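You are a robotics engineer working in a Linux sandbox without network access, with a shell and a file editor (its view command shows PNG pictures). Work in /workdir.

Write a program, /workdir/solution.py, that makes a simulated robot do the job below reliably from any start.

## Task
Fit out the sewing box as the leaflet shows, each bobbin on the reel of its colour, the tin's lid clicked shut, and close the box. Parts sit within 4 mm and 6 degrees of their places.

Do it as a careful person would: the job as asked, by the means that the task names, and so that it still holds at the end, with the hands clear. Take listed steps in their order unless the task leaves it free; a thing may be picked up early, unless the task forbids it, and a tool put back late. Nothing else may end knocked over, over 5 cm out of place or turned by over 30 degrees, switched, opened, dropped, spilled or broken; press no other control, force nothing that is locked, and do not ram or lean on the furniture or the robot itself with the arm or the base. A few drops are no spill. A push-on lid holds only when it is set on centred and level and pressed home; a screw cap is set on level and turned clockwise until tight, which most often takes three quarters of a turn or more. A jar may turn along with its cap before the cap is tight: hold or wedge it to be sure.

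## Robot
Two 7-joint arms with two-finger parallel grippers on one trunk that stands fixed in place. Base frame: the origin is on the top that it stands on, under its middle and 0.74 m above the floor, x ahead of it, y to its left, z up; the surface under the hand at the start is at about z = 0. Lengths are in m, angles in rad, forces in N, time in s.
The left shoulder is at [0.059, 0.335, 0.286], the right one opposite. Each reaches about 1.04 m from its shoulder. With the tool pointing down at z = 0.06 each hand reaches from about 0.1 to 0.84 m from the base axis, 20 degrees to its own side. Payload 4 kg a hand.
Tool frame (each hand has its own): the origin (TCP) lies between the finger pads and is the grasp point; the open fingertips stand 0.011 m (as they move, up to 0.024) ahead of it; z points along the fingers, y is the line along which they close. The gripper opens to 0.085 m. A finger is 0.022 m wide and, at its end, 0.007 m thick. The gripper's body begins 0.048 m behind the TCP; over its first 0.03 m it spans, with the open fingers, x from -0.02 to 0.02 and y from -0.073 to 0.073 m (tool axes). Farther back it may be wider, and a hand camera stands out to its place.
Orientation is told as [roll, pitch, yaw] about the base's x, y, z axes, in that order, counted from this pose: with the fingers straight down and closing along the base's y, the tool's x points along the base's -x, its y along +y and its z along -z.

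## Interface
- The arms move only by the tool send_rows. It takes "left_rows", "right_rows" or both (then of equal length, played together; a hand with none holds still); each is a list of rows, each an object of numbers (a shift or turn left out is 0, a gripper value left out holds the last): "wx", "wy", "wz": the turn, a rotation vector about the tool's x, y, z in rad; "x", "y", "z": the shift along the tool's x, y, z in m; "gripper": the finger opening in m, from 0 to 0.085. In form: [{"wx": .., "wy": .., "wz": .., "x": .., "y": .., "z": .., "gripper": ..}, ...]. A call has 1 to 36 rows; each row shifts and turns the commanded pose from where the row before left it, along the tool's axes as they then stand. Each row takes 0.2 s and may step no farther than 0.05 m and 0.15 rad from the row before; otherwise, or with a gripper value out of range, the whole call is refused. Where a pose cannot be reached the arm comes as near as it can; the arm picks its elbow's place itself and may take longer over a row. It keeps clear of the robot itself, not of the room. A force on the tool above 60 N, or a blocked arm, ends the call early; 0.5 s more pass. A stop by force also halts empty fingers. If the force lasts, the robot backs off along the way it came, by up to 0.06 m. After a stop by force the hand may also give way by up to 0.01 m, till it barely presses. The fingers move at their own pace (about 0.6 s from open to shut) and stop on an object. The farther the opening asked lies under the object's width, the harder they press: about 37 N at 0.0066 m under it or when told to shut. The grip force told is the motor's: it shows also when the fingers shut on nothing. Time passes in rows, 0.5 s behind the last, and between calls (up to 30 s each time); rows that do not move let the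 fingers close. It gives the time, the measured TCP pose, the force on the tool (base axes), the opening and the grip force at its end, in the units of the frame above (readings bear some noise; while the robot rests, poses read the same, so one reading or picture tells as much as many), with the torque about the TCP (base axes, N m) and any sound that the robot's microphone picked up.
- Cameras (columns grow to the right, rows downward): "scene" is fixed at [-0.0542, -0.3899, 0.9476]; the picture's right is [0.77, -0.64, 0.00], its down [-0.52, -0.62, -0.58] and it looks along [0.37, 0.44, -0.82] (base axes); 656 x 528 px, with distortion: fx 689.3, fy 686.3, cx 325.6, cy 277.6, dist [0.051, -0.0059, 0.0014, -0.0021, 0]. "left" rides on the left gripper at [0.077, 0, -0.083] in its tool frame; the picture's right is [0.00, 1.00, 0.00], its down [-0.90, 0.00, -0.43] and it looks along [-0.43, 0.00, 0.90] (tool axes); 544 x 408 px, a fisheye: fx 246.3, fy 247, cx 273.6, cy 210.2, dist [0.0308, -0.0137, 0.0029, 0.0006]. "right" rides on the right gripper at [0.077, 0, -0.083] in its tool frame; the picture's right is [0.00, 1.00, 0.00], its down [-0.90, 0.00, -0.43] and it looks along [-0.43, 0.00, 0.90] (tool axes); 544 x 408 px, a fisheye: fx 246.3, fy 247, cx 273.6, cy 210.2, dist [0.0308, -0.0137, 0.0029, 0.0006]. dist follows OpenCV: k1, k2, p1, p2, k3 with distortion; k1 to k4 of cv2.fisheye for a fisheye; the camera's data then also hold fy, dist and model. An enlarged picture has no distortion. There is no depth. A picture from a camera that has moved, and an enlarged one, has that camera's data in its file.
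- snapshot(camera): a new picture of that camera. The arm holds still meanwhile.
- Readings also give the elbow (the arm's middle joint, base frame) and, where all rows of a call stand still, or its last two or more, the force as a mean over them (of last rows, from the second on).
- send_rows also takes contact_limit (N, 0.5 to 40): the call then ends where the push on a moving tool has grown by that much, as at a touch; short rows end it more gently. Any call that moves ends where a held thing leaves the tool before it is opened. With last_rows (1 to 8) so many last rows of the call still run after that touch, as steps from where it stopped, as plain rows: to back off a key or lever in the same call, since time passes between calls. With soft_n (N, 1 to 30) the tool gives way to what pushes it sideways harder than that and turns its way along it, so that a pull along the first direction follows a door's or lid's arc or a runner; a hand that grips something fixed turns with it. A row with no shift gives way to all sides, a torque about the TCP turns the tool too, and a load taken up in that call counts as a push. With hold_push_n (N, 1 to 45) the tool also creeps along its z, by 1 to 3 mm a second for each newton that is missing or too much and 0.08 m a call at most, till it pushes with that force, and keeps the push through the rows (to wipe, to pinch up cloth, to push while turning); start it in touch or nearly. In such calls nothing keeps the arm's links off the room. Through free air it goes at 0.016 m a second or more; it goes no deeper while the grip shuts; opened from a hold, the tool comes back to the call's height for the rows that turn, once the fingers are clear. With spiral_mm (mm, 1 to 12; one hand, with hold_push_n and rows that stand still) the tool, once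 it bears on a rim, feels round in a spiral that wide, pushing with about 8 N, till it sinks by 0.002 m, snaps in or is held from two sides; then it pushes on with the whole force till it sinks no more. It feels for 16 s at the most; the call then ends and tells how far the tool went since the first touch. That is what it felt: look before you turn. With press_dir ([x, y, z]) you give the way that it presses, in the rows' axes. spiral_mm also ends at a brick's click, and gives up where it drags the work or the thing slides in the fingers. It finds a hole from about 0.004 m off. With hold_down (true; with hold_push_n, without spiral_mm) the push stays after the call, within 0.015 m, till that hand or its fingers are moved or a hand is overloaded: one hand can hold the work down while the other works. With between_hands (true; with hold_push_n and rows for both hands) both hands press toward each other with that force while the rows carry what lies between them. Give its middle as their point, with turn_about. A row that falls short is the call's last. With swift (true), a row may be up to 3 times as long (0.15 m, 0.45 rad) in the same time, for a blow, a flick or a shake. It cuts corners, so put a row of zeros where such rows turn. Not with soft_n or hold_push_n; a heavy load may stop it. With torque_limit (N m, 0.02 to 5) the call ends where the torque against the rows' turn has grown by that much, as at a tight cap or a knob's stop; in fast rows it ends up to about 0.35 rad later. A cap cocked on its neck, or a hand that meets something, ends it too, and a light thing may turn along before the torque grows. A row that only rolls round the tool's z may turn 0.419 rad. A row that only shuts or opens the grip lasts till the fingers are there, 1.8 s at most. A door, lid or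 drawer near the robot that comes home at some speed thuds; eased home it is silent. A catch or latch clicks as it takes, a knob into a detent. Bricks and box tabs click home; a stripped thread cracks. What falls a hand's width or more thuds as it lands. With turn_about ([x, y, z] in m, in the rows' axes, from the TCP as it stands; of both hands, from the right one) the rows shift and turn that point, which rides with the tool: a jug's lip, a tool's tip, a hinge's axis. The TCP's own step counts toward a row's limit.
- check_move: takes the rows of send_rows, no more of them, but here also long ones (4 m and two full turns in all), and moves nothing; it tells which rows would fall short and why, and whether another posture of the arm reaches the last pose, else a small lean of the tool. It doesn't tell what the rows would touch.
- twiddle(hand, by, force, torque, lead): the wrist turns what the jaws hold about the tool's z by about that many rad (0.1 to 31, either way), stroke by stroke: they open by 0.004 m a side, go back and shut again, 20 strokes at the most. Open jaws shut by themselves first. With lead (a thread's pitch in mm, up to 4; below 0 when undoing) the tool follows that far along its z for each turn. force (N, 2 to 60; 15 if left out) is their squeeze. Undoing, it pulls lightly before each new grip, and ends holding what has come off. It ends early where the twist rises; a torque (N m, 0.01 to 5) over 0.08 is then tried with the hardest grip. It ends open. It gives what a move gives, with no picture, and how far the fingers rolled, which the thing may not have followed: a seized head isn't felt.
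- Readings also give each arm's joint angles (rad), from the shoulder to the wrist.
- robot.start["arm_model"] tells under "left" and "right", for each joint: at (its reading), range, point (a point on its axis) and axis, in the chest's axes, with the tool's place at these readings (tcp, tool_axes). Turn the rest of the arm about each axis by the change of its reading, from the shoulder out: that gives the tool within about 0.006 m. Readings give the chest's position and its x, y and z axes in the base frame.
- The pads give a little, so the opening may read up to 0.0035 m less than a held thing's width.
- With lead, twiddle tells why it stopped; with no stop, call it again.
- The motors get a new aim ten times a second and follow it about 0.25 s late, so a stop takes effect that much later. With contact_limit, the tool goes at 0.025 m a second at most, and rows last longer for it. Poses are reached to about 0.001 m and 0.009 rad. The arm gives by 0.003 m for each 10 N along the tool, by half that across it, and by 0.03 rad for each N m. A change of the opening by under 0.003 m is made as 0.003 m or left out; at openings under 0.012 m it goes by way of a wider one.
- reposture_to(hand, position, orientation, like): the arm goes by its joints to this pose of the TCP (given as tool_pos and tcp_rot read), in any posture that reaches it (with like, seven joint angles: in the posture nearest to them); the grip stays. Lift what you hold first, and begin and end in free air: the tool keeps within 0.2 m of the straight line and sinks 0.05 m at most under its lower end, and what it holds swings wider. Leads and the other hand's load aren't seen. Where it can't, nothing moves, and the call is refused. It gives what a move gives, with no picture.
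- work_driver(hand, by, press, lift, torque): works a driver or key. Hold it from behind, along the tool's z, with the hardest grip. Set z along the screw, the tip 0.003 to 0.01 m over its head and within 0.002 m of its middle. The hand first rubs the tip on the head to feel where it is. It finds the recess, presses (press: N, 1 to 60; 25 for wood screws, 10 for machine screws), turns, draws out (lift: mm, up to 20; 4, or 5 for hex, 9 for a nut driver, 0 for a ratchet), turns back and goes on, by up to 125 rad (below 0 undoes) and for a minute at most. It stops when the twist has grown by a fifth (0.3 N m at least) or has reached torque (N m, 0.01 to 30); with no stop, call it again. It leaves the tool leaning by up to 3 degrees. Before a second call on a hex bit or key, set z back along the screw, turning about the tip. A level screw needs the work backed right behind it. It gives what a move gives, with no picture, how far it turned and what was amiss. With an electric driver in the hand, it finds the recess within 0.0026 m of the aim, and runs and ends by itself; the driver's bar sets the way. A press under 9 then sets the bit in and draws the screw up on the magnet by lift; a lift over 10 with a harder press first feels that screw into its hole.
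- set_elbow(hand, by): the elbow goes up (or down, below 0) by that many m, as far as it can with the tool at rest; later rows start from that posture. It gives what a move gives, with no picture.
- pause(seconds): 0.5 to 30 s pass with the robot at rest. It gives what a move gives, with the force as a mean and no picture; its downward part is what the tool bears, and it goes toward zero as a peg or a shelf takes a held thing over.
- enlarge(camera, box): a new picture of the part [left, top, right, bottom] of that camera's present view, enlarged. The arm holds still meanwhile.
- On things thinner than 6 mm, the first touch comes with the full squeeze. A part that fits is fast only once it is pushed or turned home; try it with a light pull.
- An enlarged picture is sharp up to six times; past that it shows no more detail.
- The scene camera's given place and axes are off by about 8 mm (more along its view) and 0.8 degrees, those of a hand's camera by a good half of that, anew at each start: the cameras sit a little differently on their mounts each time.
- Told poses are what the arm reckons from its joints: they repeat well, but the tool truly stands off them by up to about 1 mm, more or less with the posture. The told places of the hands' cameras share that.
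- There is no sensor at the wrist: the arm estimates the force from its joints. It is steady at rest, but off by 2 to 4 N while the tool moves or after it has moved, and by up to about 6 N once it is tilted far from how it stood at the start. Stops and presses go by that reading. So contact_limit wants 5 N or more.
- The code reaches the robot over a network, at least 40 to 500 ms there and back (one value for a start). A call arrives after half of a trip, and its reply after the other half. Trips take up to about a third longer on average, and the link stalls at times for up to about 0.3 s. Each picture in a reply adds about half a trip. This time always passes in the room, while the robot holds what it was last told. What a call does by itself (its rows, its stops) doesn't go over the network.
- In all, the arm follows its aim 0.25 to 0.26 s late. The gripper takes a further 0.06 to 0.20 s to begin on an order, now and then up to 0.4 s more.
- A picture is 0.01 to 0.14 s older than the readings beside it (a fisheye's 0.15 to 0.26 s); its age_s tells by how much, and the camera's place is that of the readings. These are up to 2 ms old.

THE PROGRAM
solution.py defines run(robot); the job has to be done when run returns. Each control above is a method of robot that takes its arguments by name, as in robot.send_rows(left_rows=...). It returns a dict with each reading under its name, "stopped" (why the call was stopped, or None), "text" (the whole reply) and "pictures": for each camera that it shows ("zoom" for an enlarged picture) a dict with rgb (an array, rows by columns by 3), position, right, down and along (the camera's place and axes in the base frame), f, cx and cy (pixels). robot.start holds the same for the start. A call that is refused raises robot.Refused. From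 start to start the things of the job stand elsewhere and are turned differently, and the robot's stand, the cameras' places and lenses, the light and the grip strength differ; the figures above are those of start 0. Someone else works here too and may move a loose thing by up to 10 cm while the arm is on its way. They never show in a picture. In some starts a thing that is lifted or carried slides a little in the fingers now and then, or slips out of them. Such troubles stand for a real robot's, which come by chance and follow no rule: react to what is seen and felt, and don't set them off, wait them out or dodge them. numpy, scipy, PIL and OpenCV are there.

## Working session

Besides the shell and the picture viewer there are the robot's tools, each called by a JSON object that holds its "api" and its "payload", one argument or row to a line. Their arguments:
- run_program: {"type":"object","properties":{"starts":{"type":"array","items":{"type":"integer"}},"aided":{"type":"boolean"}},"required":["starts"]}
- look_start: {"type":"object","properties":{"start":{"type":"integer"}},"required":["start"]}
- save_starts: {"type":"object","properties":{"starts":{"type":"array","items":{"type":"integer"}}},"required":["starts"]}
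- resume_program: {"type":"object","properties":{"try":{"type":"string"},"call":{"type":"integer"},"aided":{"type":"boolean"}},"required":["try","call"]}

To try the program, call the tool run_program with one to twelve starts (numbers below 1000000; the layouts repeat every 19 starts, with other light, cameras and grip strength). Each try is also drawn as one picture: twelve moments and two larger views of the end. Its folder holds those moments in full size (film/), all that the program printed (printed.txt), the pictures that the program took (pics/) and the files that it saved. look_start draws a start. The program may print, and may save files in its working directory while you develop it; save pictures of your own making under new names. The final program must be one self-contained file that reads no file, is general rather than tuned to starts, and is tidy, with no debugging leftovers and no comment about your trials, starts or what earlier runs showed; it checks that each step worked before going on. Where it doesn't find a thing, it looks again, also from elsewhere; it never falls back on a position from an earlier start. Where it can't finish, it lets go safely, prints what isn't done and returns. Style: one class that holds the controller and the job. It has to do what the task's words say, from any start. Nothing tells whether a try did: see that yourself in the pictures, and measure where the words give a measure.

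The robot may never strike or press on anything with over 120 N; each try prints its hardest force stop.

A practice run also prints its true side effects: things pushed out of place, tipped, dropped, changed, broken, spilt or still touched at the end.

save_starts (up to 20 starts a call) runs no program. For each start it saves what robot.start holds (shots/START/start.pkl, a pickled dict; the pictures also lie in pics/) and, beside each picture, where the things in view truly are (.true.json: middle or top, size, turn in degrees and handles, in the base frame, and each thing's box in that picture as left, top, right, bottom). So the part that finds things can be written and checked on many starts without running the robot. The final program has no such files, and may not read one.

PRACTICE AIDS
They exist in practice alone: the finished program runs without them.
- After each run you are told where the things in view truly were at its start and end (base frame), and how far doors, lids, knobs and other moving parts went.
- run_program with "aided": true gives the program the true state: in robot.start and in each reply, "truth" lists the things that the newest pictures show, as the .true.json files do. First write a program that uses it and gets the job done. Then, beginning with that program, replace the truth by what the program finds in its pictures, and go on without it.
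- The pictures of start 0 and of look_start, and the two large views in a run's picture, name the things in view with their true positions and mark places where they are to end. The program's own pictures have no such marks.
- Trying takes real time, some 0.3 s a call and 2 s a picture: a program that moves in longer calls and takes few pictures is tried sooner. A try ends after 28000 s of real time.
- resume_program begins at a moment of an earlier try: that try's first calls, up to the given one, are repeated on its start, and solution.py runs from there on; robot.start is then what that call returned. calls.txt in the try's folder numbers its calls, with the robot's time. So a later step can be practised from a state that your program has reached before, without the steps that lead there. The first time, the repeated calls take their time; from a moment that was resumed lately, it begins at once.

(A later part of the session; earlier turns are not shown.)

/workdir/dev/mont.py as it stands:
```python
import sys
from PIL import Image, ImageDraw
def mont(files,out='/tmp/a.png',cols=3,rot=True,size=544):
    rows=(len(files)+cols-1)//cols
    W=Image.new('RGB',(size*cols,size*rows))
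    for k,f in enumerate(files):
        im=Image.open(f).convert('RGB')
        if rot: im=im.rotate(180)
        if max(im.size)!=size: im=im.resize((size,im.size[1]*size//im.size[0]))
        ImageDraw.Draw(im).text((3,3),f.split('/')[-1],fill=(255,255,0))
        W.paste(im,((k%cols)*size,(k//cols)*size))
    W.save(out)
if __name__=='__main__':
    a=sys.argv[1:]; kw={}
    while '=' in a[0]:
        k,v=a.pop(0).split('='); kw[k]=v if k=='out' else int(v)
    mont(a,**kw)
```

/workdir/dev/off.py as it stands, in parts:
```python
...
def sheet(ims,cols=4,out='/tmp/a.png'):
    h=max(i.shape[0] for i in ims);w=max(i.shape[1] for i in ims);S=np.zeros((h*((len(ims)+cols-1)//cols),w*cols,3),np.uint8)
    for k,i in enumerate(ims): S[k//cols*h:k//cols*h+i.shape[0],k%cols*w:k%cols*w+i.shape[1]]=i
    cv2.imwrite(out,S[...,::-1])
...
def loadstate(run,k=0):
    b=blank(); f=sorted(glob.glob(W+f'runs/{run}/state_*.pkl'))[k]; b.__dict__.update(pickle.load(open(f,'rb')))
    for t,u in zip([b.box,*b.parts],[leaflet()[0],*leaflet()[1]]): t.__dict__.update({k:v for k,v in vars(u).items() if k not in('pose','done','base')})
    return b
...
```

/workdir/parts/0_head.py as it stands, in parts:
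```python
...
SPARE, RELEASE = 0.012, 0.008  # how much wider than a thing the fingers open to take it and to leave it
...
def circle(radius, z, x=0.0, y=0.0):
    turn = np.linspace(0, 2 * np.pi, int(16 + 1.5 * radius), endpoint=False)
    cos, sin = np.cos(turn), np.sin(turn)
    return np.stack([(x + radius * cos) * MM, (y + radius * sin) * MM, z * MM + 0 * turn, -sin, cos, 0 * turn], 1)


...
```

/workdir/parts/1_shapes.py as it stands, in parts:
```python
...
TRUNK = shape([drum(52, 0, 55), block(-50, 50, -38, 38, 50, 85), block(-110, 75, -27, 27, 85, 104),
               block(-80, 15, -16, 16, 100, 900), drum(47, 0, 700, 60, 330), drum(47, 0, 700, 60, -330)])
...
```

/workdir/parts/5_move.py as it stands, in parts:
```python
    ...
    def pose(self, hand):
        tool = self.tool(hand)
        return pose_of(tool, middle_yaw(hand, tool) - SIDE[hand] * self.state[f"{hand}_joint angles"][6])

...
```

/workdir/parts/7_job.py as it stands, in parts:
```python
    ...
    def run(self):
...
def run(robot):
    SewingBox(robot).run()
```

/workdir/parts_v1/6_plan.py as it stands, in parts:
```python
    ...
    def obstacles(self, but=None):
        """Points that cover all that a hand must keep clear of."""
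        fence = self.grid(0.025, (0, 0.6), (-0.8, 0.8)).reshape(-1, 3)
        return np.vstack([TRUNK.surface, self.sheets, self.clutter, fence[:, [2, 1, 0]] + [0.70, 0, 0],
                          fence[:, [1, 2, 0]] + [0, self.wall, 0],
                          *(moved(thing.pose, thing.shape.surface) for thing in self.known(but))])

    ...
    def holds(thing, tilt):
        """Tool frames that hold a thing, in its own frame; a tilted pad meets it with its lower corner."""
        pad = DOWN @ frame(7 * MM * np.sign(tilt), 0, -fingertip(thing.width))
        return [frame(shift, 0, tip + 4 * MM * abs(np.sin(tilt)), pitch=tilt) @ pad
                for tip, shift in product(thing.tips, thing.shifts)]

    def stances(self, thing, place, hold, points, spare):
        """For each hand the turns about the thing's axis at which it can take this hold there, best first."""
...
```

```bash
cd /workdir && for s in 6 7 8 9; do echo "## $s"; grep -h "===\|TROUBLE\|SLID\|rise\|  grip \|placed" runs/015_start$s/log.txt | python3 -c "
import sys,re
out=''
for l in sys.stdin:
    l=l.strip()
    if l.startswith('==='): out+='\n'+l[4:].split(' t=')[0]+': '
    elif l.startswith('grip'):
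        p=l.split(); out+=f'g{p[1]}' + (f'>{p[2]}' if abs(float(p[2])-float(p[1])-.05)>.011 else '')+' '
    elif l.startswith('placed'): out+='P'+re.sub(r'\s+',' ',l[7:-4])+'] '
    else: out+=l.replace('rise ','r')+' '
print(out)"; done; python3 dev/mont.py rot=0 cols=4 size=420 runs/015_start*/leaflet.jpg
```

```text
## 6

long divider: g0.86 g0.83 r-0.3 P[ 0.3 -0.5 ] 
left short divider: g0.79 g0.79 r0.3 P[-0.1 0.3 ] 
right short divider: g0.83 g0.78 r-0.2 P[ 0. -0.1 ] 
peg rail: g0.91 g0.87 r0.7 P[0.3 0.4 ] 
red reel: g0.68 g0.64 r2.0 P[0.7 1.3 ] 
yellow reel: g0.71 g0.74 r1.3 P[0.9 0.1 ] 
green reel: g0.7 g0.69 r1.9 P[-0.6 -2.1 ] 
blue reel: g0.74 g0.72 r1.5 P[0.2 0.2 ] 
purple reel: g0.73 g0.72 r1.3 P[0.6 0.1 ] 
red bobbin: g0.64>0.72 g0.73 r1.1 P[ 0.3 -0.2 ] 
yellow bobbin: g0.64>0.71 SLID g0.74 r0.7 P[0.2 0.3 ] 
green bobbin: TROUBLE no hand can get at the green bobbin 
after slip: 
blue bobbin: g0.7 SLID g0.79 r0.3 P[ 0.5 -0.3 ] 
purple bobbin: g0.69 g0.72 r1.5 P[-0.2 -0.2 ] 
needle case: g0.72 g0.74 r-0.1 P[-0.3 0.1 ] 
thimble: TROUBLE the thimble isn't where it was 
after slip: 
pincushion: TROUBLE the pincushion isn't where it was 
after slip: 
button tin: TROUBLE the button tin isn't where it was 
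after slip: 
box lid: g0.9 g0.89 r1.4 P[0.7 0.4 ] 
## 7

long divider: g0.89 g0.92 r0.1 P[0.4 0.2 ] 
left short divider: g0.84 g0.86 r0.2 P[-0.2 0.4 ] 
right short divider: g0.85 g0.88 r0.2 P[0.1 0.5 ] 
peg rail: g0.89 g0.9 r-0.4 P[0.4 0.6 ] 
red reel: g0.66 g0.66 r1.1 P[ 1. -0.1 ] 
yellow reel: g0.73 g0.69 r1.3 P[-0.6 1.3 ] 
green reel: g0.76 g0.74 r1.7 P[-0.5 0.9 ] 
blue reel: g0.7 g0.42>0.7 r1.7 P[-0.7 0.4 ] 
purple reel: g0.68 g0.68 r1.6 P[-1. 0.8 ] 
red bobbin: g0.57>0.65 SLID g0.68 r0.3 P[0.9 0.7 ] 
yellow bobbin: g0.63 SLID g0.73 r0.9 P[ 0.1 -0.3 ] 
green bobbin: g0.59>0.69 SLID g0.7 r0.9 P[0.3 0.4 ] 
blue bobbin: g0.65 g0.68 r1.8 P[-0.3 0.4 ] 
purple bobbin: g0.64 g0.64 SLID r0.4 P[-1. 0.8 ] 
needle case: g0.73 g0.81 r0.0 P[0.1 0.4 ] 
thimble: TROUBLE the thimble isn't where it was 
after slip: 
pincushion: TROUBLE the pincushion isn't where it was 
after slip: 
button tin: g0.61 g0.57 r-0.8 P[-0.6 -0.3 ] 
tin lid: g0.62 g0.63 r2.0 TROUBLE the right arm fell short of its goal 
after slip: 
box lid: g0.72 g0.72 r0.4 P[-0.4 1.1 ] 
## 8

long divider: g0.9 g0.77>0.89 SLID r11.5 g0.82 g0.85 r5.7 g0.83 SLID g0.89 SLID r3.1 P[0.4 0.9 ] 
left short divider: g0.85 g0.78 r0.4 P[0.9 0.2 ] 
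right short divider: g0.82 SLID g0.87 r0.0 P[0.4 0.3 ] 
peg rail: g0.91 g0.9 r0.6 P[0. 0.1 ] 
red reel: g0.72 g0.73 r1.3 P[ 0.5 -0.1 ] 
yellow reel: g0.71 g0.72 r1.4 P[0.7 0.3 ] 
green reel: g0.74 g0.73 r1.2 P[ 0.8 -0.2 ] 
blue reel: g0.73 g0.72 r1.9 P[ 0.4 -1.6 ] 
purple reel: g0.74 g0.74 r1.5 P[0.1 0.3 ] 
red bobbin: g0.55>0.63 SLID g0.68 r1.0 P[0.3 0.5 ] 
yellow bobbin: g0.62 g0.69>0.77 SLID r-0.3 P[ 1.1 -0.4 ] 
green bobbin: g0.6>0.68 SLID g0.74 r0.6 P[-0.1 0.6 ] 
blue bobbin: g0.55 SLID g0.65 r1.1 P[-0.1 -0.6 ] 
purple bobbin: g0.54>0.62 SLID g0.62 r0.5 P[ 0.3 -0.3 ] 
needle case: g0.7 g0.64>0.73 SLID r-1.4 P[-0.2 -0.3 ] 
thimble: TROUBLE the thimble isn't where it was 
after slip: 
pincushion: TROUBLE the pincushion isn't where it was 
after slip: 
button tin: g0.64 g0.61 r-0.7 P[0.7 0.2 ] 
tin lid: g0.6 g0.59 r0.6 TROUBLE the right arm fell short of its goal 
after slip: 
box lid: g0.76 g0.77 r0.7 P[0.1 0.2 ] 
## 9

long divider: g0.88 g0.9 r0.1 P[-0.1 -0.2 ] 
left short divider: g0.86 g0.87 r0.8 P[0. 0.2 ] 
right short divider: g0.88 g0.89 r0.0 P[-0.4 0.6 ] 
peg rail: g0.92 g0.9 r0.6 P[ 0.2 -0. ] 
red reel: g0.73 g0.73 r1.1 P[0.4 0.1 ] 
yellow reel: g0.71 g0.68 r1.5 P[ 1. -0.4 ] 
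green reel: g0.75 g0.74 r2.0 P[-0.1 0.4 ] 
blue reel: g0.72 g0.73 r1.6 P[-0.1 0.9 ] 
purple reel: g0.71 g0.71 r1.6 P[ 0.9 -0. ] 
red bobbin: TROUBLE the grip on the red bobbin has failed 
after slip: 
yellow bobbin: g0.68 g0.67 r1.5 P[-0.4 -0.2 ] 
green bobbin: g0.61 g0.69 r1.2 P[-0.2 0.7 ] 
blue bobbin: g0.63>0.7 SLID g0.74 r1.0 P[-0.4 0.6 ] 
purple bobbin: g0.81 g0.87 r1.9 P[-0.1 0.2 ] 
needle case: g0.72 g0.72 r-0.1 P[-0.5 -0.4 ] 
thimble: g0.64 g0.72 r-0.0 P[ 0.4 -0. ] 
pincushion: TROUBLE the pincushion isn't where it was 
after slip: 
button tin: g0.69 g0.66 r-0.6 P[0.8 0.7 ] 
tin lid: g0.61 g0.66 r1.8 TROUBLE the right arm fell short of its goal 
after slip: 
box lid: g0.72 g0.73 r1.0 P[-0.2 -0.2 ] 
```

View /tmp/a.png

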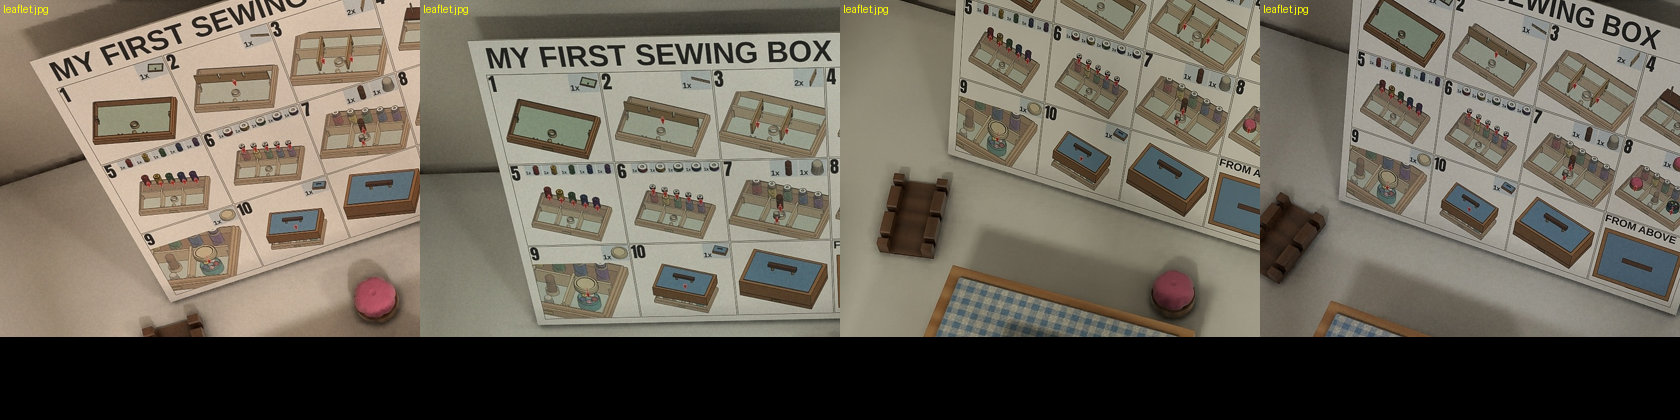

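```bash
cd /workdir && for s in 6 7 8 9; do grep -B1 "TROUBLE the .* where" runs/015_start$s/log.txt | grep fit | cut -c1-120 | sed "s/^/$s /"; done; grep -A22 "=== tin lid" runs/015_start7/log.txt | tail -12 | cut -c1-250;  grep -A40 "=== tin lid" runs/015_start7/log.txt | grep -B8 TROUBLE | cut -c1-250
python3 - <<'E'
import re,subprocess
F=[]
for s in (6,7,8,9):
    L=open(f'/workdir/runs/015_start{s}/log.txt').read().split('\n')
    for i,l in enumerate(L):
        if 'where it was' in l: F.append(f'runs/015_start{s}/f{int(re.search(r"fit#(\d+)",L[i-1])[1]):03d}.jpg')
subprocess.run(['python3','dev/mont.py','cols=4','size=400',*F])
E
```

```text
6   fit#91 thimble [-0.3 -0.2] [0.03] at [139.  194.8   0. ] -90.0
6   fit#92 pincushion [1.4 2.6] [0.37] at [460.9 144.8   0. ] -150.0
6   fit#93 button tin [0.3 0.2] [0.03] at [ 420.5 -121.4    0. ] -150.0
7   fit#97 thimble [ 1.  -0.7] [0.03] at [445.8 501.8   0. ] -180.0
7   fit#98 pincushion [ 1.4 -2.7] [0.34] at [472.8  71.2   0. ] -75.0
8   fit#105 thimble [-0.5  0.2] [0.41] at [ 498.7 -123.6    0. ] -90.0
8   fit#106 pincushion [ 2.4 -2.9] [0.42] at [456.    7.2   0. ] -75.0
9   fit#98 pincushion [-0.6  2.4] [0.4] at [539.5 -90.8   0. ] -135.0
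   [827.1] r 8  [ 0.5797 -0.129   0.1133  0.002   0.003  -1.309 ] F [-0.4, 1.2, 2.8] w 0.0508 J [ 0.3  0.8 -0.1  0.1]  
   [830.2] r 11  [ 0.2888  0.1139  0.1284  0.      0.001  -1.433 ] F [0.1, 0.9, 1.9] w 0.0508 J [ 1.   0.6 -0.1  0.1]  
  fit#107 tin lid [-0.9 -0.   0.8 -2.8 -8.5  0. ] [0.62] at [288.6 112.7 104.9] -82.1
  grip 0.62 0.67 [ 0.1 -1.  -0.8] [-0.009 -0.003 -0.   ]
  fit#108 box [-0.5  0.4 -0.9  0.   0.   0.7] [0.89] at [314.  198.8  -0.5] -81.96
  fit#109 button tin [-0.1 -0.7] [0.77] at [288.3 112.4   7.8] -81.96
   [833.2] r 6  [ 0.2893  0.1122  0.0636  0.      0.001  -1.433 ] F [-1.3, 1.6, 2.2] w 0.0508 J [ 1.   0.7 -0.1  0.1]  
   [837.2] r 17 {'contac': 12} [ 0.2889  0.1135  0.0534  0.      0.001  -1.433 ] F [-0.7, -0.8, 11.9] w 0.0508 J [ 1.   0.8 -0.1  0.1]  
  fit#110 tin lid [ -1.    0.1   0.8  -2.5 -10.1   0. ] [0.63] at [288.8 112.2  29.9] -82.1
  grip 0.63 0.68 [ 0.3 -1.1 -0.8] [-0.01  -0.003 -0.   ]
  rise 2.0
   [839.7] r 2  [ 0.2889  0.1135  0.0535  0.      0.001  -1.433 ] F [0.2, 1.1, 3.8] w 0.0583 J [ 1.   0.8 -0.1  0.1]  
  rise 2.0
   [839.7] r 2  [ 0.2889  0.1135  0.0535  0.      0.001  -1.433 ] F [0.2, 1.1, 3.8] w 0.0583 J [ 1.   0.8 -0.1  0.1]  
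   [841.7] r 7  [ 0.2891  0.1127  0.1295  0.      0.001  -1.433 ] F [-1.2, 1.2, 2.5] w 0.0583 J [ 1.   0.6 -0.1  0.1]  
   [843.2] r 2  [ 0.2882  0.1115  0.1148 -0.002   0.     -1.433 ] F [-1.4, 1.1, 4.0] w 0.0 J [ 1.   0.6 -0.1  0.1]  
   [845.1] r 6  [ 0.2882  0.1126  0.0733 -0.002   0.     -1.433 ] F [-0.6, 1.3, 2.8] w 0.0 J [ 1.   0.7 -0.1  0.1]  
   [847.7] r 12 {'contac': 7} [ 0.2884  0.1131  0.0683 -0.002   0.     -1.433 ] F [-1.3, 0.6, 4.3] w 0.0 J [ 1.   0.7 -0.1  0.1] STOP row 10 (right hand): touch 
   [848.9] r 3 {'hold_p': 32} [ 0.2891  0.1141  0.0669  0.004   0.002  -1.433 ] F [-3.4, -5.1, 28.6] w 0.0 J [ 1.   0.7 -0.1  0.1]  heard: snap
   [851.0] r 7  [ 0.2876  0.1114  0.1321  0.004   0.002  -1.433 ] F [-1.3, -0.6, 2.6] w 0.0 J [ 1.   0.6 -0.1  0.1]  
  TROUBLE the right arm fell short of its goal
```

View /tmp/a.png

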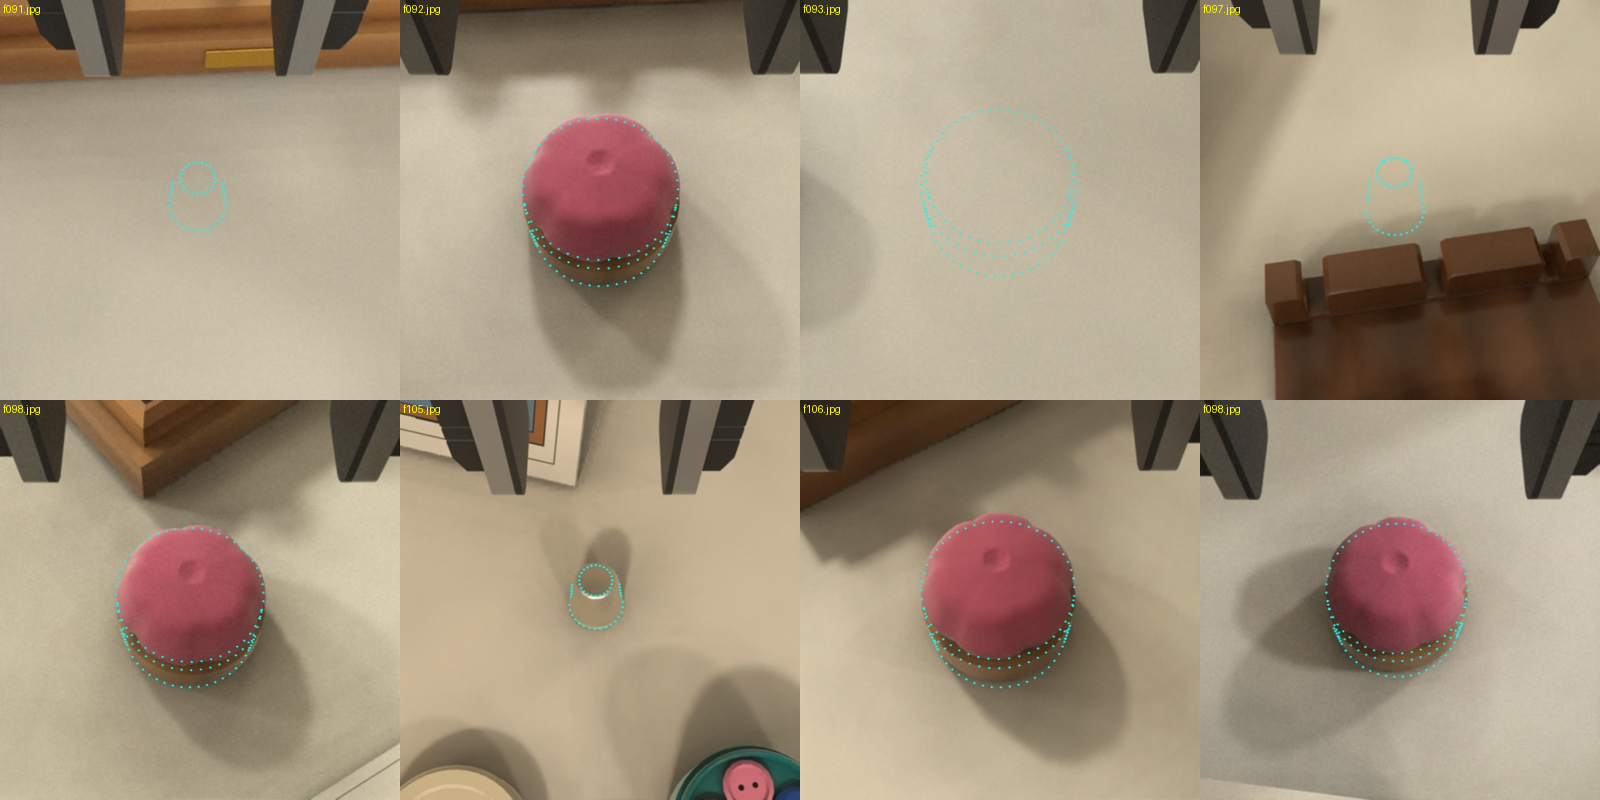

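```bash
cd /workdir && sed -n '/=== green bobbin/,/TROUBLE/p' runs/015_start6/log.txt | cut -c1-260 | head -40; echo; sed -n '/=== long divider/,/=== left/p' runs/015_start8/log.txt | cut -c1-190 | sed -n 10,50p
```

```text
=== green bobbin t=564.0 real=739
  TROUBLE no hand can get at the green bobbin

  fit#2 long divider [0.1 0.1 0.  0.  0.  1.6] [0.86] at [486.7 324.8   6. ] -79.18
   [144.1] l 8  [0.4867 0.3249 0.1397 0.002  0.002  4.9032] F [1.0, 1.2, 0.9] w 0.0049 J [ 0.3  0.5  0.4 -0.3]  
   [146.7] l 9  [ 0.2936  0.0909  0.1502 -0.004  -0.003   4.7492] F [2.1, 0.5, 0.6] w 0.0049 J [ 1.   0.3  0.3 -0.1]  
  fit#3 long divider [ 0.5  0.2  1.3  0.3  2.7 -0.4] [0.9] at [293.6  90.9 104.8] -87.98
  grip 0.9 0.95 [ 0.1  0.5 -1.3] [0.003 0.    0.   ]
  fit#4 box [-0.   0.1 -0.2  0.   0.   0.5] [0.89] at [286.6  90.6  -0.2] -87.6
   [149.2] l 5  [0.2939 0.0927 0.0921 0.003  0.002  4.7492] F [0.3, -0.6, 1.7] w 0.0049 J [ 1.   0.4  0.3 -0.2]  
  fit#5 box [ 0.5 -1.   0.1  0.   0.  -0.1] [0.88] at [287.2  89.6  -0.1] -87.6
   [150.6] l 2  [0.2951 0.0896 0.0862 0.005  0.001  4.7582] F [0.6, 0.3, 2.1] w 0.0049 J [ 1.   0.4  0.3 -0.2]  
   [152.7] l 7 {'contac': 9} [ 0.2951  0.0898  0.0793  0.005  -0.004   4.7582] F [1.1, 0.1, 2.6] w 0.0049 J [ 1.   0.5  0.3 -0.2]  
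  lower 26 [ 0.1 -0.4  1.   3.  -6.   2. ]
   [156.0] l 13  [0.2947 0.0894 0.0788 0.004  0.002  4.7592] F [-0.5, 0.1, 1.7] w 0.0049 J [ 1.   0.5  0.3 -0.2]  
   [157.5] l 4 {'contac': 9} [ 0.2946  0.0901  0.0747  0.002  -0.004   4.7582] F [1.5, -1.6, 3.8] w 0.0049 J [ 1.   0.5  0.3 -0.2]  
  lower 22 [-0.4 -0.1  0.4  0.  -6.   2. ]
   [160.8] l 13  [ 0.2951  0.0905  0.0743 -0.002   0.002   4.7532] F [-0.5, 1.1, 2.2] w 0.0052 J [ 1.   0.5  0.3 -0.2]  
   [163.3] l 16 {'contac': 9} [ 0.2951  0.0902  0.0657  0.     -0.002   4.7542] F [-1.0, -0.5, 2.6] w 0.0052 J [ 1.   0.5  0.2 -0.3] STOP row 9 (left hand): touch 
  lower 0 [ 0.1  0.  13.4 -2.  -4.  -2. ]
   [167.0] l 15  [ 0.2951  0.0898  0.0655 -0.003   0.004   4.7562] F [-0.2, -2.6, 5.5] w 0.0052 J [ 1.   0.5  0.2 -0.3]  
   [168.6] l 10 {'contac': 9} [ 0.295   0.09    0.0655 -0.003   0.006   4.7562] F [2.1, 0.5, 2.5] w 0.0049 J [ 1.   0.5  0.3 -0.3] STOP row 5 (left hand): touch 
  lower 0 [-0.  -0.2 13.2 -5.   4.  -0. ]
   [173.4] l 21  [0.2954 0.0896 0.0654 0.003  0.005  4.7572] F [0.0, -1.3, 7.1] w 0.0052 J [ 1.   0.5  0.3 -0.3]  
   [174.9] l 10 {'contac': 9} [0.2951 0.0899 0.0655 0.003  0.007  4.7562] F [0.1, 0.2, 2.6] w 0.0052 J [ 1.   0.5  0.3 -0.3] STOP row 4 (left hand): touch 
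  lower 0 [ 0.1 -0.3 13.2  1.   5.  -0. ]
  fit#6 long divider [ 0.5  0.3  2.2  0.  -2.7 -4.9] [0.77] at [295.6  90.3  19.2] -87.32
  grip 0.77 0.89 [ 0.5 -1.6 -7. ] [-0.049  0.001  0.006]
  SLID
  rise 11.5
   [178.3] l 10  [0.2947 0.0903 0.1131 0.003  0.009  4.7542] F [-0.2, -1.0, 0.9] w 0.0049 J [ 1.1  0.4  0.3 -0.2]  
  fit#7 long divider [ 0.3 -0.1 -0.9  2.  -6.9  3. ] [0.82] at [295.2  88.8  62.9] -87.54
  grip 0.82 0.87 [-0.2  0.   1. ] [-0.007  0.002 -0.003]
  fit#8 box [-0.7  0.8  0.5  0.   0.  -0.6] [0.88] at [286.5  90.4   0.3] -87.63
   [180.3] l 2  [0.2938 0.0895 0.099  0.002  0.051  4.7472] F [1.1, -0.9, 2.7] w 0.0049 J [ 1.1  0.4  0.3 -0.2]  
  fit#9 box [ 0.  -0.   0.1  0.   0.  -0.1] [0.87] at [286.5  90.4   0.4] -87.64
   [181.7] l 2  [ 0.2935  0.0902  0.0936 -0.      0.051   4.7472] F [0.9, 0.0, 1.9] w 0.0049 J [ 1.1  0.4  0.3 -0.2]  
   [183.8] l 7 {'contac': 9} [ 0.2939  0.0901  0.0855 -0.      0.051   4.7472] F [0.5, 0.2, 3.8] w 0.0049 J [ 1.1  0.5  0.3 -0.2]  
  lower 26 [-0.   0.1 -0.4 -2.6 -0.4 -2.3]
   [187.1] l 13  [0.2941 0.0897 0.0862 0.002  0.049  4.7472] F [2.0, -0.2, 1.5] w 0.0049 J [ 1.1  0.5  0.3 -0.2]  
   [188.6] l 4 {'contac': 9} [ 0.2938  0.0902  0.0817 -0.      0.051   4.7472] F [-0.3, -1.1, 1.2] w 0.0049 J [ 1.1  0.5  0.3 -0.2]  
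  lower 22 [-0.1  0.2 -0.2 -2.6 -0.4 -2.3]
   [191.9] l 13  [0.2936 0.0899 0.0813 0.007  0.053  4.7512] F [1.1, 0.5, 0.8] w 0.0049 J [ 1.1  0.5  0.3 -0.2]  
   [195.4] l 16 {'contac': 9} [0.2938 0.0895 0.0652 0.007  0.045  4.7502] F [-1.3, -0.5, 2.3] w 0.0049 J [ 1.   0.5  0.3 -0.2] STOP row 14 (left hand): touch 
```

```bash
cd /workdir && for s in 7 8; do sed -n '/=== red bobbin/,/=== needle/p' runs/015_start$s/log.txt | grep "  grip\|fit#.*bobbin\|lower 0" | cut -c1-120 | head -21; done; python3 - <<'E'
import re,subprocess
F=[]
for s in (7,8):
    L=open(f'/workdir/runs/015_start{s}/log.txt').read()
    L=L[L.index('=== red bobbin'):L.index('=== yellow bobbin')]
    F+=[f'runs/015_start{s}/f{int(n):03d}.jpg' for n in re.findall(r'fit#(\d+) red bobbin',L)[:4]]
subprocess.run(['python3','dev/mont.py','cols=4','size=400',*F])
E
```

```text
  fit#61 red bobbin [-0.6  0.7] [0.76] at [399.3 -63.8   0. ] -195.0
  fit#62 red bobbin [ 0.5 -0.3  0.   0.   0.   0. ] [0.56] at [398.3 -64.1   0. ] -195.0
  fit#63 red bobbin [ -0.3  -0.7   0.8   0.5 -19.8   0. ] [0.57] at [350.4 295.2 103.7] -82.57
  grip 0.57 0.65 [-1.6  0.5 -1.6] [ 0.001  0.064 -0.   ]
  lower 0 [-0.   0.4  0.2 -1.6 -4.9 -1. ]
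  fit#65 red bobbin [-0.1 -0.2 -0.3  0.4  7.1  0. ] [0.68] at [350.  295.6  59.1] -82.18
  grip 0.68 0.73 [-0.1  0.2  0.3] [ 0.    -0.007  0.   ]
  fit#66 red bobbin [0.9 0.7] [0.78] at [351.  295.8  58.5] -82.13
  fit#67 yellow bobbin [0.4 0.5] [0.78] at [194.1   0.7   0. ] -120.0
  fit#68 yellow bobbin [ 0.  -0.1  0.   0.   0.   0. ] [0.64] at [194.3   0.5   0. ] -120.0
  fit#69 yellow bobbin [ -0.5  -0.    0.5  -0.3 -15.5   0. ] [0.63] at [356.4 251.8 104.3] -81.78
  grip 0.63 0.68 [-0.6  1.5 -1.1] [0.048 0.013 0.   ]
  lower 0 [ 0.1  0.1  0.9  0.4 -0.5 -3.9]
  fit#71 yellow bobbin [ 0.2 -0.2  0.4  0.   3.3  0. ] [0.73] at [357.  250.5  59.1] -82.3
  grip 0.73 0.78 [ 0.3 -0.1 -0.4] [-0.003 -0.001  0.   ]
  fit#72 yellow bobbin [ 0.1 -0.3] [0.75] at [356.8 250.2  58.5] -82.08
  fit#73 green bobbin [ 0.3 -0.5] [0.65] at [170.6  89.8   0. ] -30.0
  fit#74 green bobbin [0.4 0.8 0.  0.  0.  0. ] [0.6] at [170.2  90.1  -0. ] -30.0
  fit#75 green bobbin [ -0.4  -1.    0.7   0.1 -16.3   0. ] [0.59] at [363.7 205.2 102.3] -82.25
  grip 0.59 0.69 [ 0.1 -1.9 -1.4] [-0.045 -0.026 -0.   ]
  lower 0 [ 0.4 -0.2  0.8 -4.5 -3.2 -3.3]
  fit#69 red bobbin [-0.   0.6] [0.67] at [127.8 185.4   0. ] -90.0
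  fit#70 red bobbin [0.  0.1 0.  0.  0.  0. ] [0.56] at [127.8 185.8   0. ] -90.0
  fit#71 red bobbin [ -0.3   0.2   0.8  -0.5 -19.5   0. ] [0.55] at [333.  183.1 103.6] -87.88
  grip 0.55 0.63 [ 1.3  0.2 -1.3] [ 0.001 -0.056  0.   ]
  lower 0 [ 0.4  0.7  0.9 -4.4  1.3  2.5]
  fit#73 red bobbin [-0.4 -0.3 -0.3 -0.3  3.5  0. ] [0.68] at [332.8 182.5  59.3] -87.52
  grip 0.68 0.73 [ 0.4 -0.3  0.3] [ 0.     0.003 -0.   ]
  fit#74 red bobbin [0.3 0.5] [0.66] at [332.3 182.6  58.1] -87.68
  fit#75 yellow bobbin [0.1 0.2] [0.73] at [ 170.2 -202.1    0. ] -75.0
  fit#76 yellow bobbin [-0.5  0.1  0.   0.   0.   0. ] [0.61] at [ 169.8 -202.3    0. ] -75.0
  fit#77 yellow bobbin [ -1.    0.    0.7   0.4 -15.2   0. ] [0.62] at [333.9 137.6 104.5] -87.49
  grip 0.62 0.67 [ 1.1  0.4 -0.7] [ 0.004 -0.015 -0.   ]
  lower 0 [ 0.2 -0.   1.  -5.   2.  -3.5]
  fit#79 yellow bobbin [ -0.8  -0.4   0.7   0.3 -16.2   0. ] [0.69] at [334.6 137.8  59. ] -87.95
  grip 0.69 0.77 [ 2.1  0.2 -1.9] [ 0.013 -0.052  0.   ]
  fit#80 yellow bobbin [ 1.1 -0.4] [0.81] at [334.5 137.7  58.7] -87.75
  fit#81 green bobbin [ 0.  -0.2] [0.64] at [ 403.1 -258.1    0. ] -75.0
  fit#82 green bobbin [-0.1 -0.5  0.   0.   0.   0. ] [0.58] at [ 402.8 -257.5    0. ] -75.0
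  fit#83 green bobbin [ -0.    0.    0.5   0.1 -15.9   0. ] [0.6] at [335.7  92.6 104.8] -87.38
  grip 0.6 0.68 [-1.4 -0.2 -1.4] [0.    0.053 0.   ]
  lower 0 [ 0.2  0.4  0.5  4.7 -0.4 -2.1]
```

View /tmp/a.png

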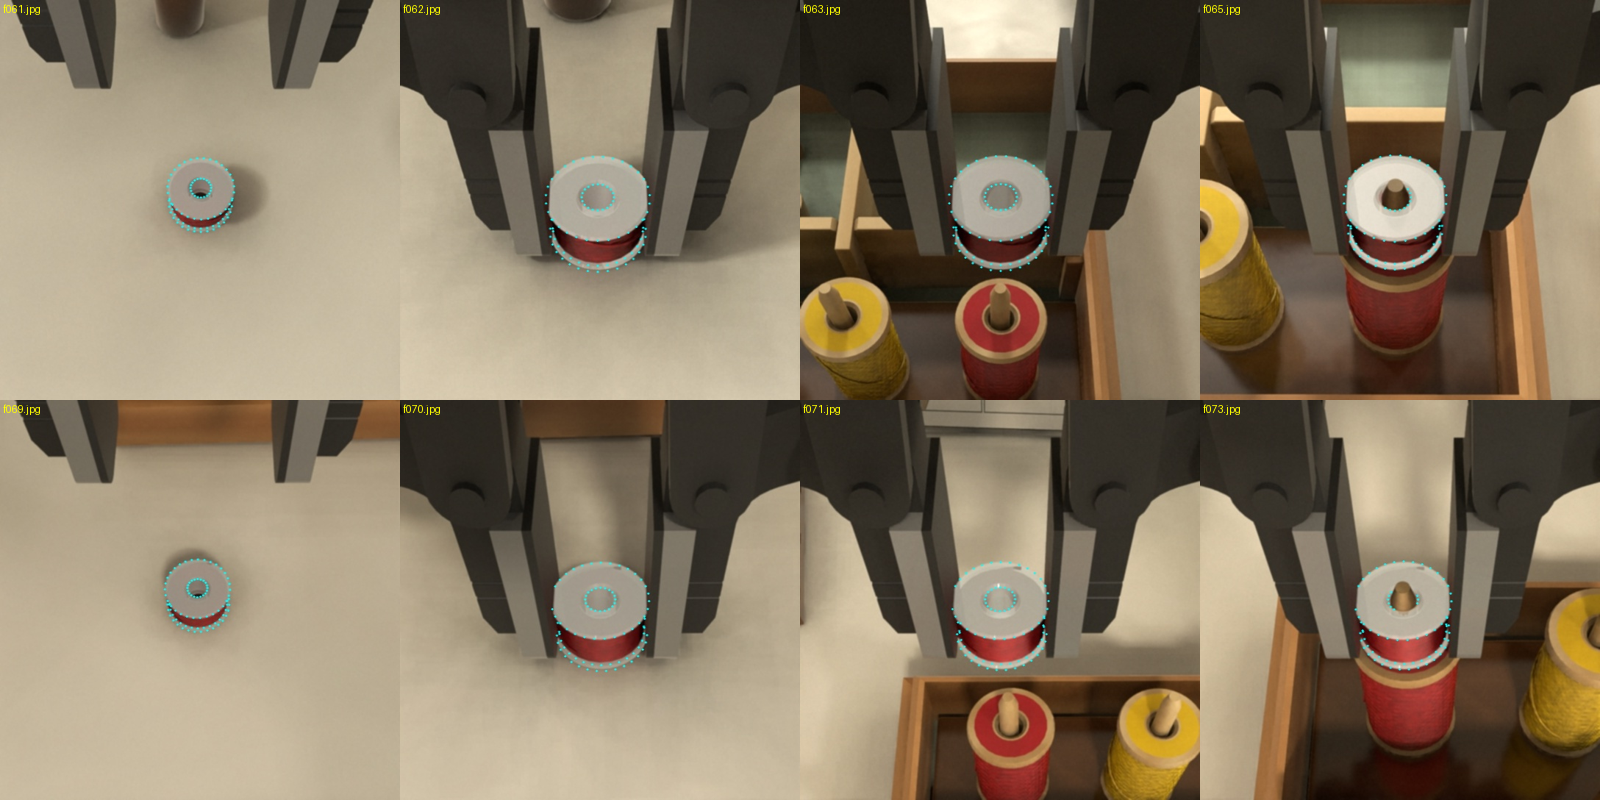

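```bash
cd /workdir && cat dev/t21.py | head -30; python3 - <<'E'
exec(open('/workdir/dev/off.py').read())
np.set_printoptions(suppress=True,precision=3,linewidth=200)
b=loadstate('015_start6',11); t=[p for p in b.parts if p.name=='green bobbin'][0]; print(t.pose[:3,3])
c=b.clutter[norm(b.clutter[:,:2]-t.pose[:2,3],axis=1)<0.08]; print(len(c))
im=np.full((600,600,3),255,np.uint8)
px=lambda p:(int(300-(p[1]-0.062)*2500),int(300-(p[0]-0.059)*2500))
for p in sorted(b.obstacles(t),key=lambda p:p[2]):
    if p[2]<0.12: cv2.circle(im,px(p),2,(int(p[2]*2100),0,255-int(p[2]*2100)),-1)
for p in c: cv2.circle(im,px(p),1,(0,200,0),-1)
cv2.circle(im,px(t.pose[:3,3]),26,(0,0,0),2); sheet([im],1)
for pts,name in ((b.obstacles(t),'all'),(TRUNK.surface,'trunk')):
  for tilt in (0,0.25,-0.25,0.5,-0.5,0.75,-0.75,1.0,-1.0):
    s=b.stances(t,t.pose,b.holds(t,tilt)[0],pts,SPARE)
    print(name,tilt,{h:[(round(o.turn,2),round(o.room*1000,1),round(o.cost,1)) for o in v[:3]] for h,v in s.items()})
E
```

```text
exec(open('/workdir/dev/off.py').read())
np.set_printoptions(suppress=True,linewidth=200)
for run in sys.argv[2:]:
    b=loadstate(run,0)
    cur={h:np.array(PARK[h]) for h in SIDE}; b.pose=lambda h:cur[h]; b.reaches=lambda h,w:True; b.park=lambda h:None
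    b.dbg=lambda k,*a:None
    print(run,[t.name for t in b.parts if t.pose is None])
    for i,t in enumerate(b.parts):
        t0=time.time(); T=t.base.pose@t.place
        if i>=int(sys.argv[1]):
            p=b.plan(t,T)
            if p is None:
                for s in b.free_spots(t):
                    q=b.plan(t,s)
                    if q: print('  relay',q.hand,np.round(q.pick,2),np.round(q.put,2),round(q.cost,2),round(q.room*1000,1)); t.pose=s; break
                p=b.plan(t,T)
            if p is None: print(t.name,'NONE',np.round(t.pose[:3,3],3))
            else:
                print(f'{t.name:14s}',p.hand[0],np.round(p.pick[[0,1,2,4,5]],3),np.round(p.put[[2,5]],3),'cost',round(p.cost,2),'room',round(p.room*1000,1),f'{time.time()-t0:.1f}s')
                cur={h:np.array(PARK[h]) for h in SIDE}; cur[p.hand]=backed(p.put,HOVER)
        t.pose=T; t.done=True
[0.06  0.061 0.   ]
0
all 0 {'left': [], 'right': []}
all 0.25 {'left': [], 'right': []}
all -0.25 {'left': [], 'right': []}
all 0.5 {'left': [], 'right': []}
all -0.5 {'left': [], 'right': []}
all 0.75 {'left': [], 'right': []}
all -0.75 {'left': [], 'right': []}
all 1.0 {'left': [], 'right': []}
all -1.0 {'left': [], 'right': []}
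trunk 0 {'left': [], 'right': []}
trunk 0.25 {'left': [], 'right': []}
trunk -0.25 {'left': [], 'right': [(np.float64(3.93), np.float64(6.1), np.float64(1.4))]}
trunk 0.5 {'left': [(np.float64(0.26), np.float64(6.3), np.float64(1.1))], 'right': [(np.float64(0.26), np.float64(6.3), np.float64(0.6)), (np.float64(0.52), np.float64(7.1), np.float64(0.6)), (np.float64(0.79), np.float64(9.4), np.float64(0.7))]}
trunk -0.5 {'left': [(np.float64(3.4), np.float64(6.3), np.float64(1.1))], 'right': [(np.float64(3.67), np.float64(12.0), np.float64(0.4)), (np.float64(3.93), np.float64(12.0), np.float64(0.5)), (np.float64(3.4), np.float64(6.3), np.float64(0.6))]}
trunk 0.75 {'left': [(np.float64(0.26), np.float64(12.0), np.float64(0.4)), (np.float64(0.0), np.float64(9.3), np.float64(0.5)), (np.float64(6.02), np.float64(1.7), np.float64(2.4))], 'right': [(np.float64(0.26), np.float64(12.0), np.float64(0.4)), (np.float64(0.0), np.float64(9.3), np.float64(0.4)), (np.float64(0.52), np.float64(12.0), np.float64(0.5))]}
trunk -0.75 {'left': [(np.float64(3.4), np.float64(12.0), np.float64(0.4)), (np.float64(3.14), np.float64(9.3), np.float64(0.4)), (np.float64(2.88), np.float64(1.7), np.float64(2.3))], 'right': [(np.float64(3.4), np.float64(12.0), np.float64(0.3)), (np.float64(3.67), np.float64(12.0), np.float64(0.3)), (np.float64(3.93), np.float64(12.0), np.float64(0.4))]}
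trunk 1.0 {'left': [(np.float64(0.26), np.float64(12.0), np.float64(0.4)), (np.float64(0.0), np.float64(12.0), np.float64(0.5)), (np.float64(0.52), np.float64(12.0), np.float64(0.6))], 'right': [(np.float64(0.0), np.float64(12.0), np.float64(0.3)), (np.float64(6.02), np.float64(10.5), np.float64(0.4)), (np.float64(0.26), np.float64(12.0), np.float64(0.4))]}
trunk -1.0 {'left': [(np.float64(3.14), np.float64(12.0), np.float64(0.3)), (np.float64(3.4), np.float64(12.0), np.float64(0.3)), (np.float64(2.88), np.float64(10.5), np.float64(0.4))], 'right': [(np.float64(3.14), np.float64(12.0), np.float64(0.3)), (np.float64(3.4), np.float64(12.0), np.float64(0.3)), (np.float64(2.88), np.float64(10.5), np.float64(0.4))]}
```

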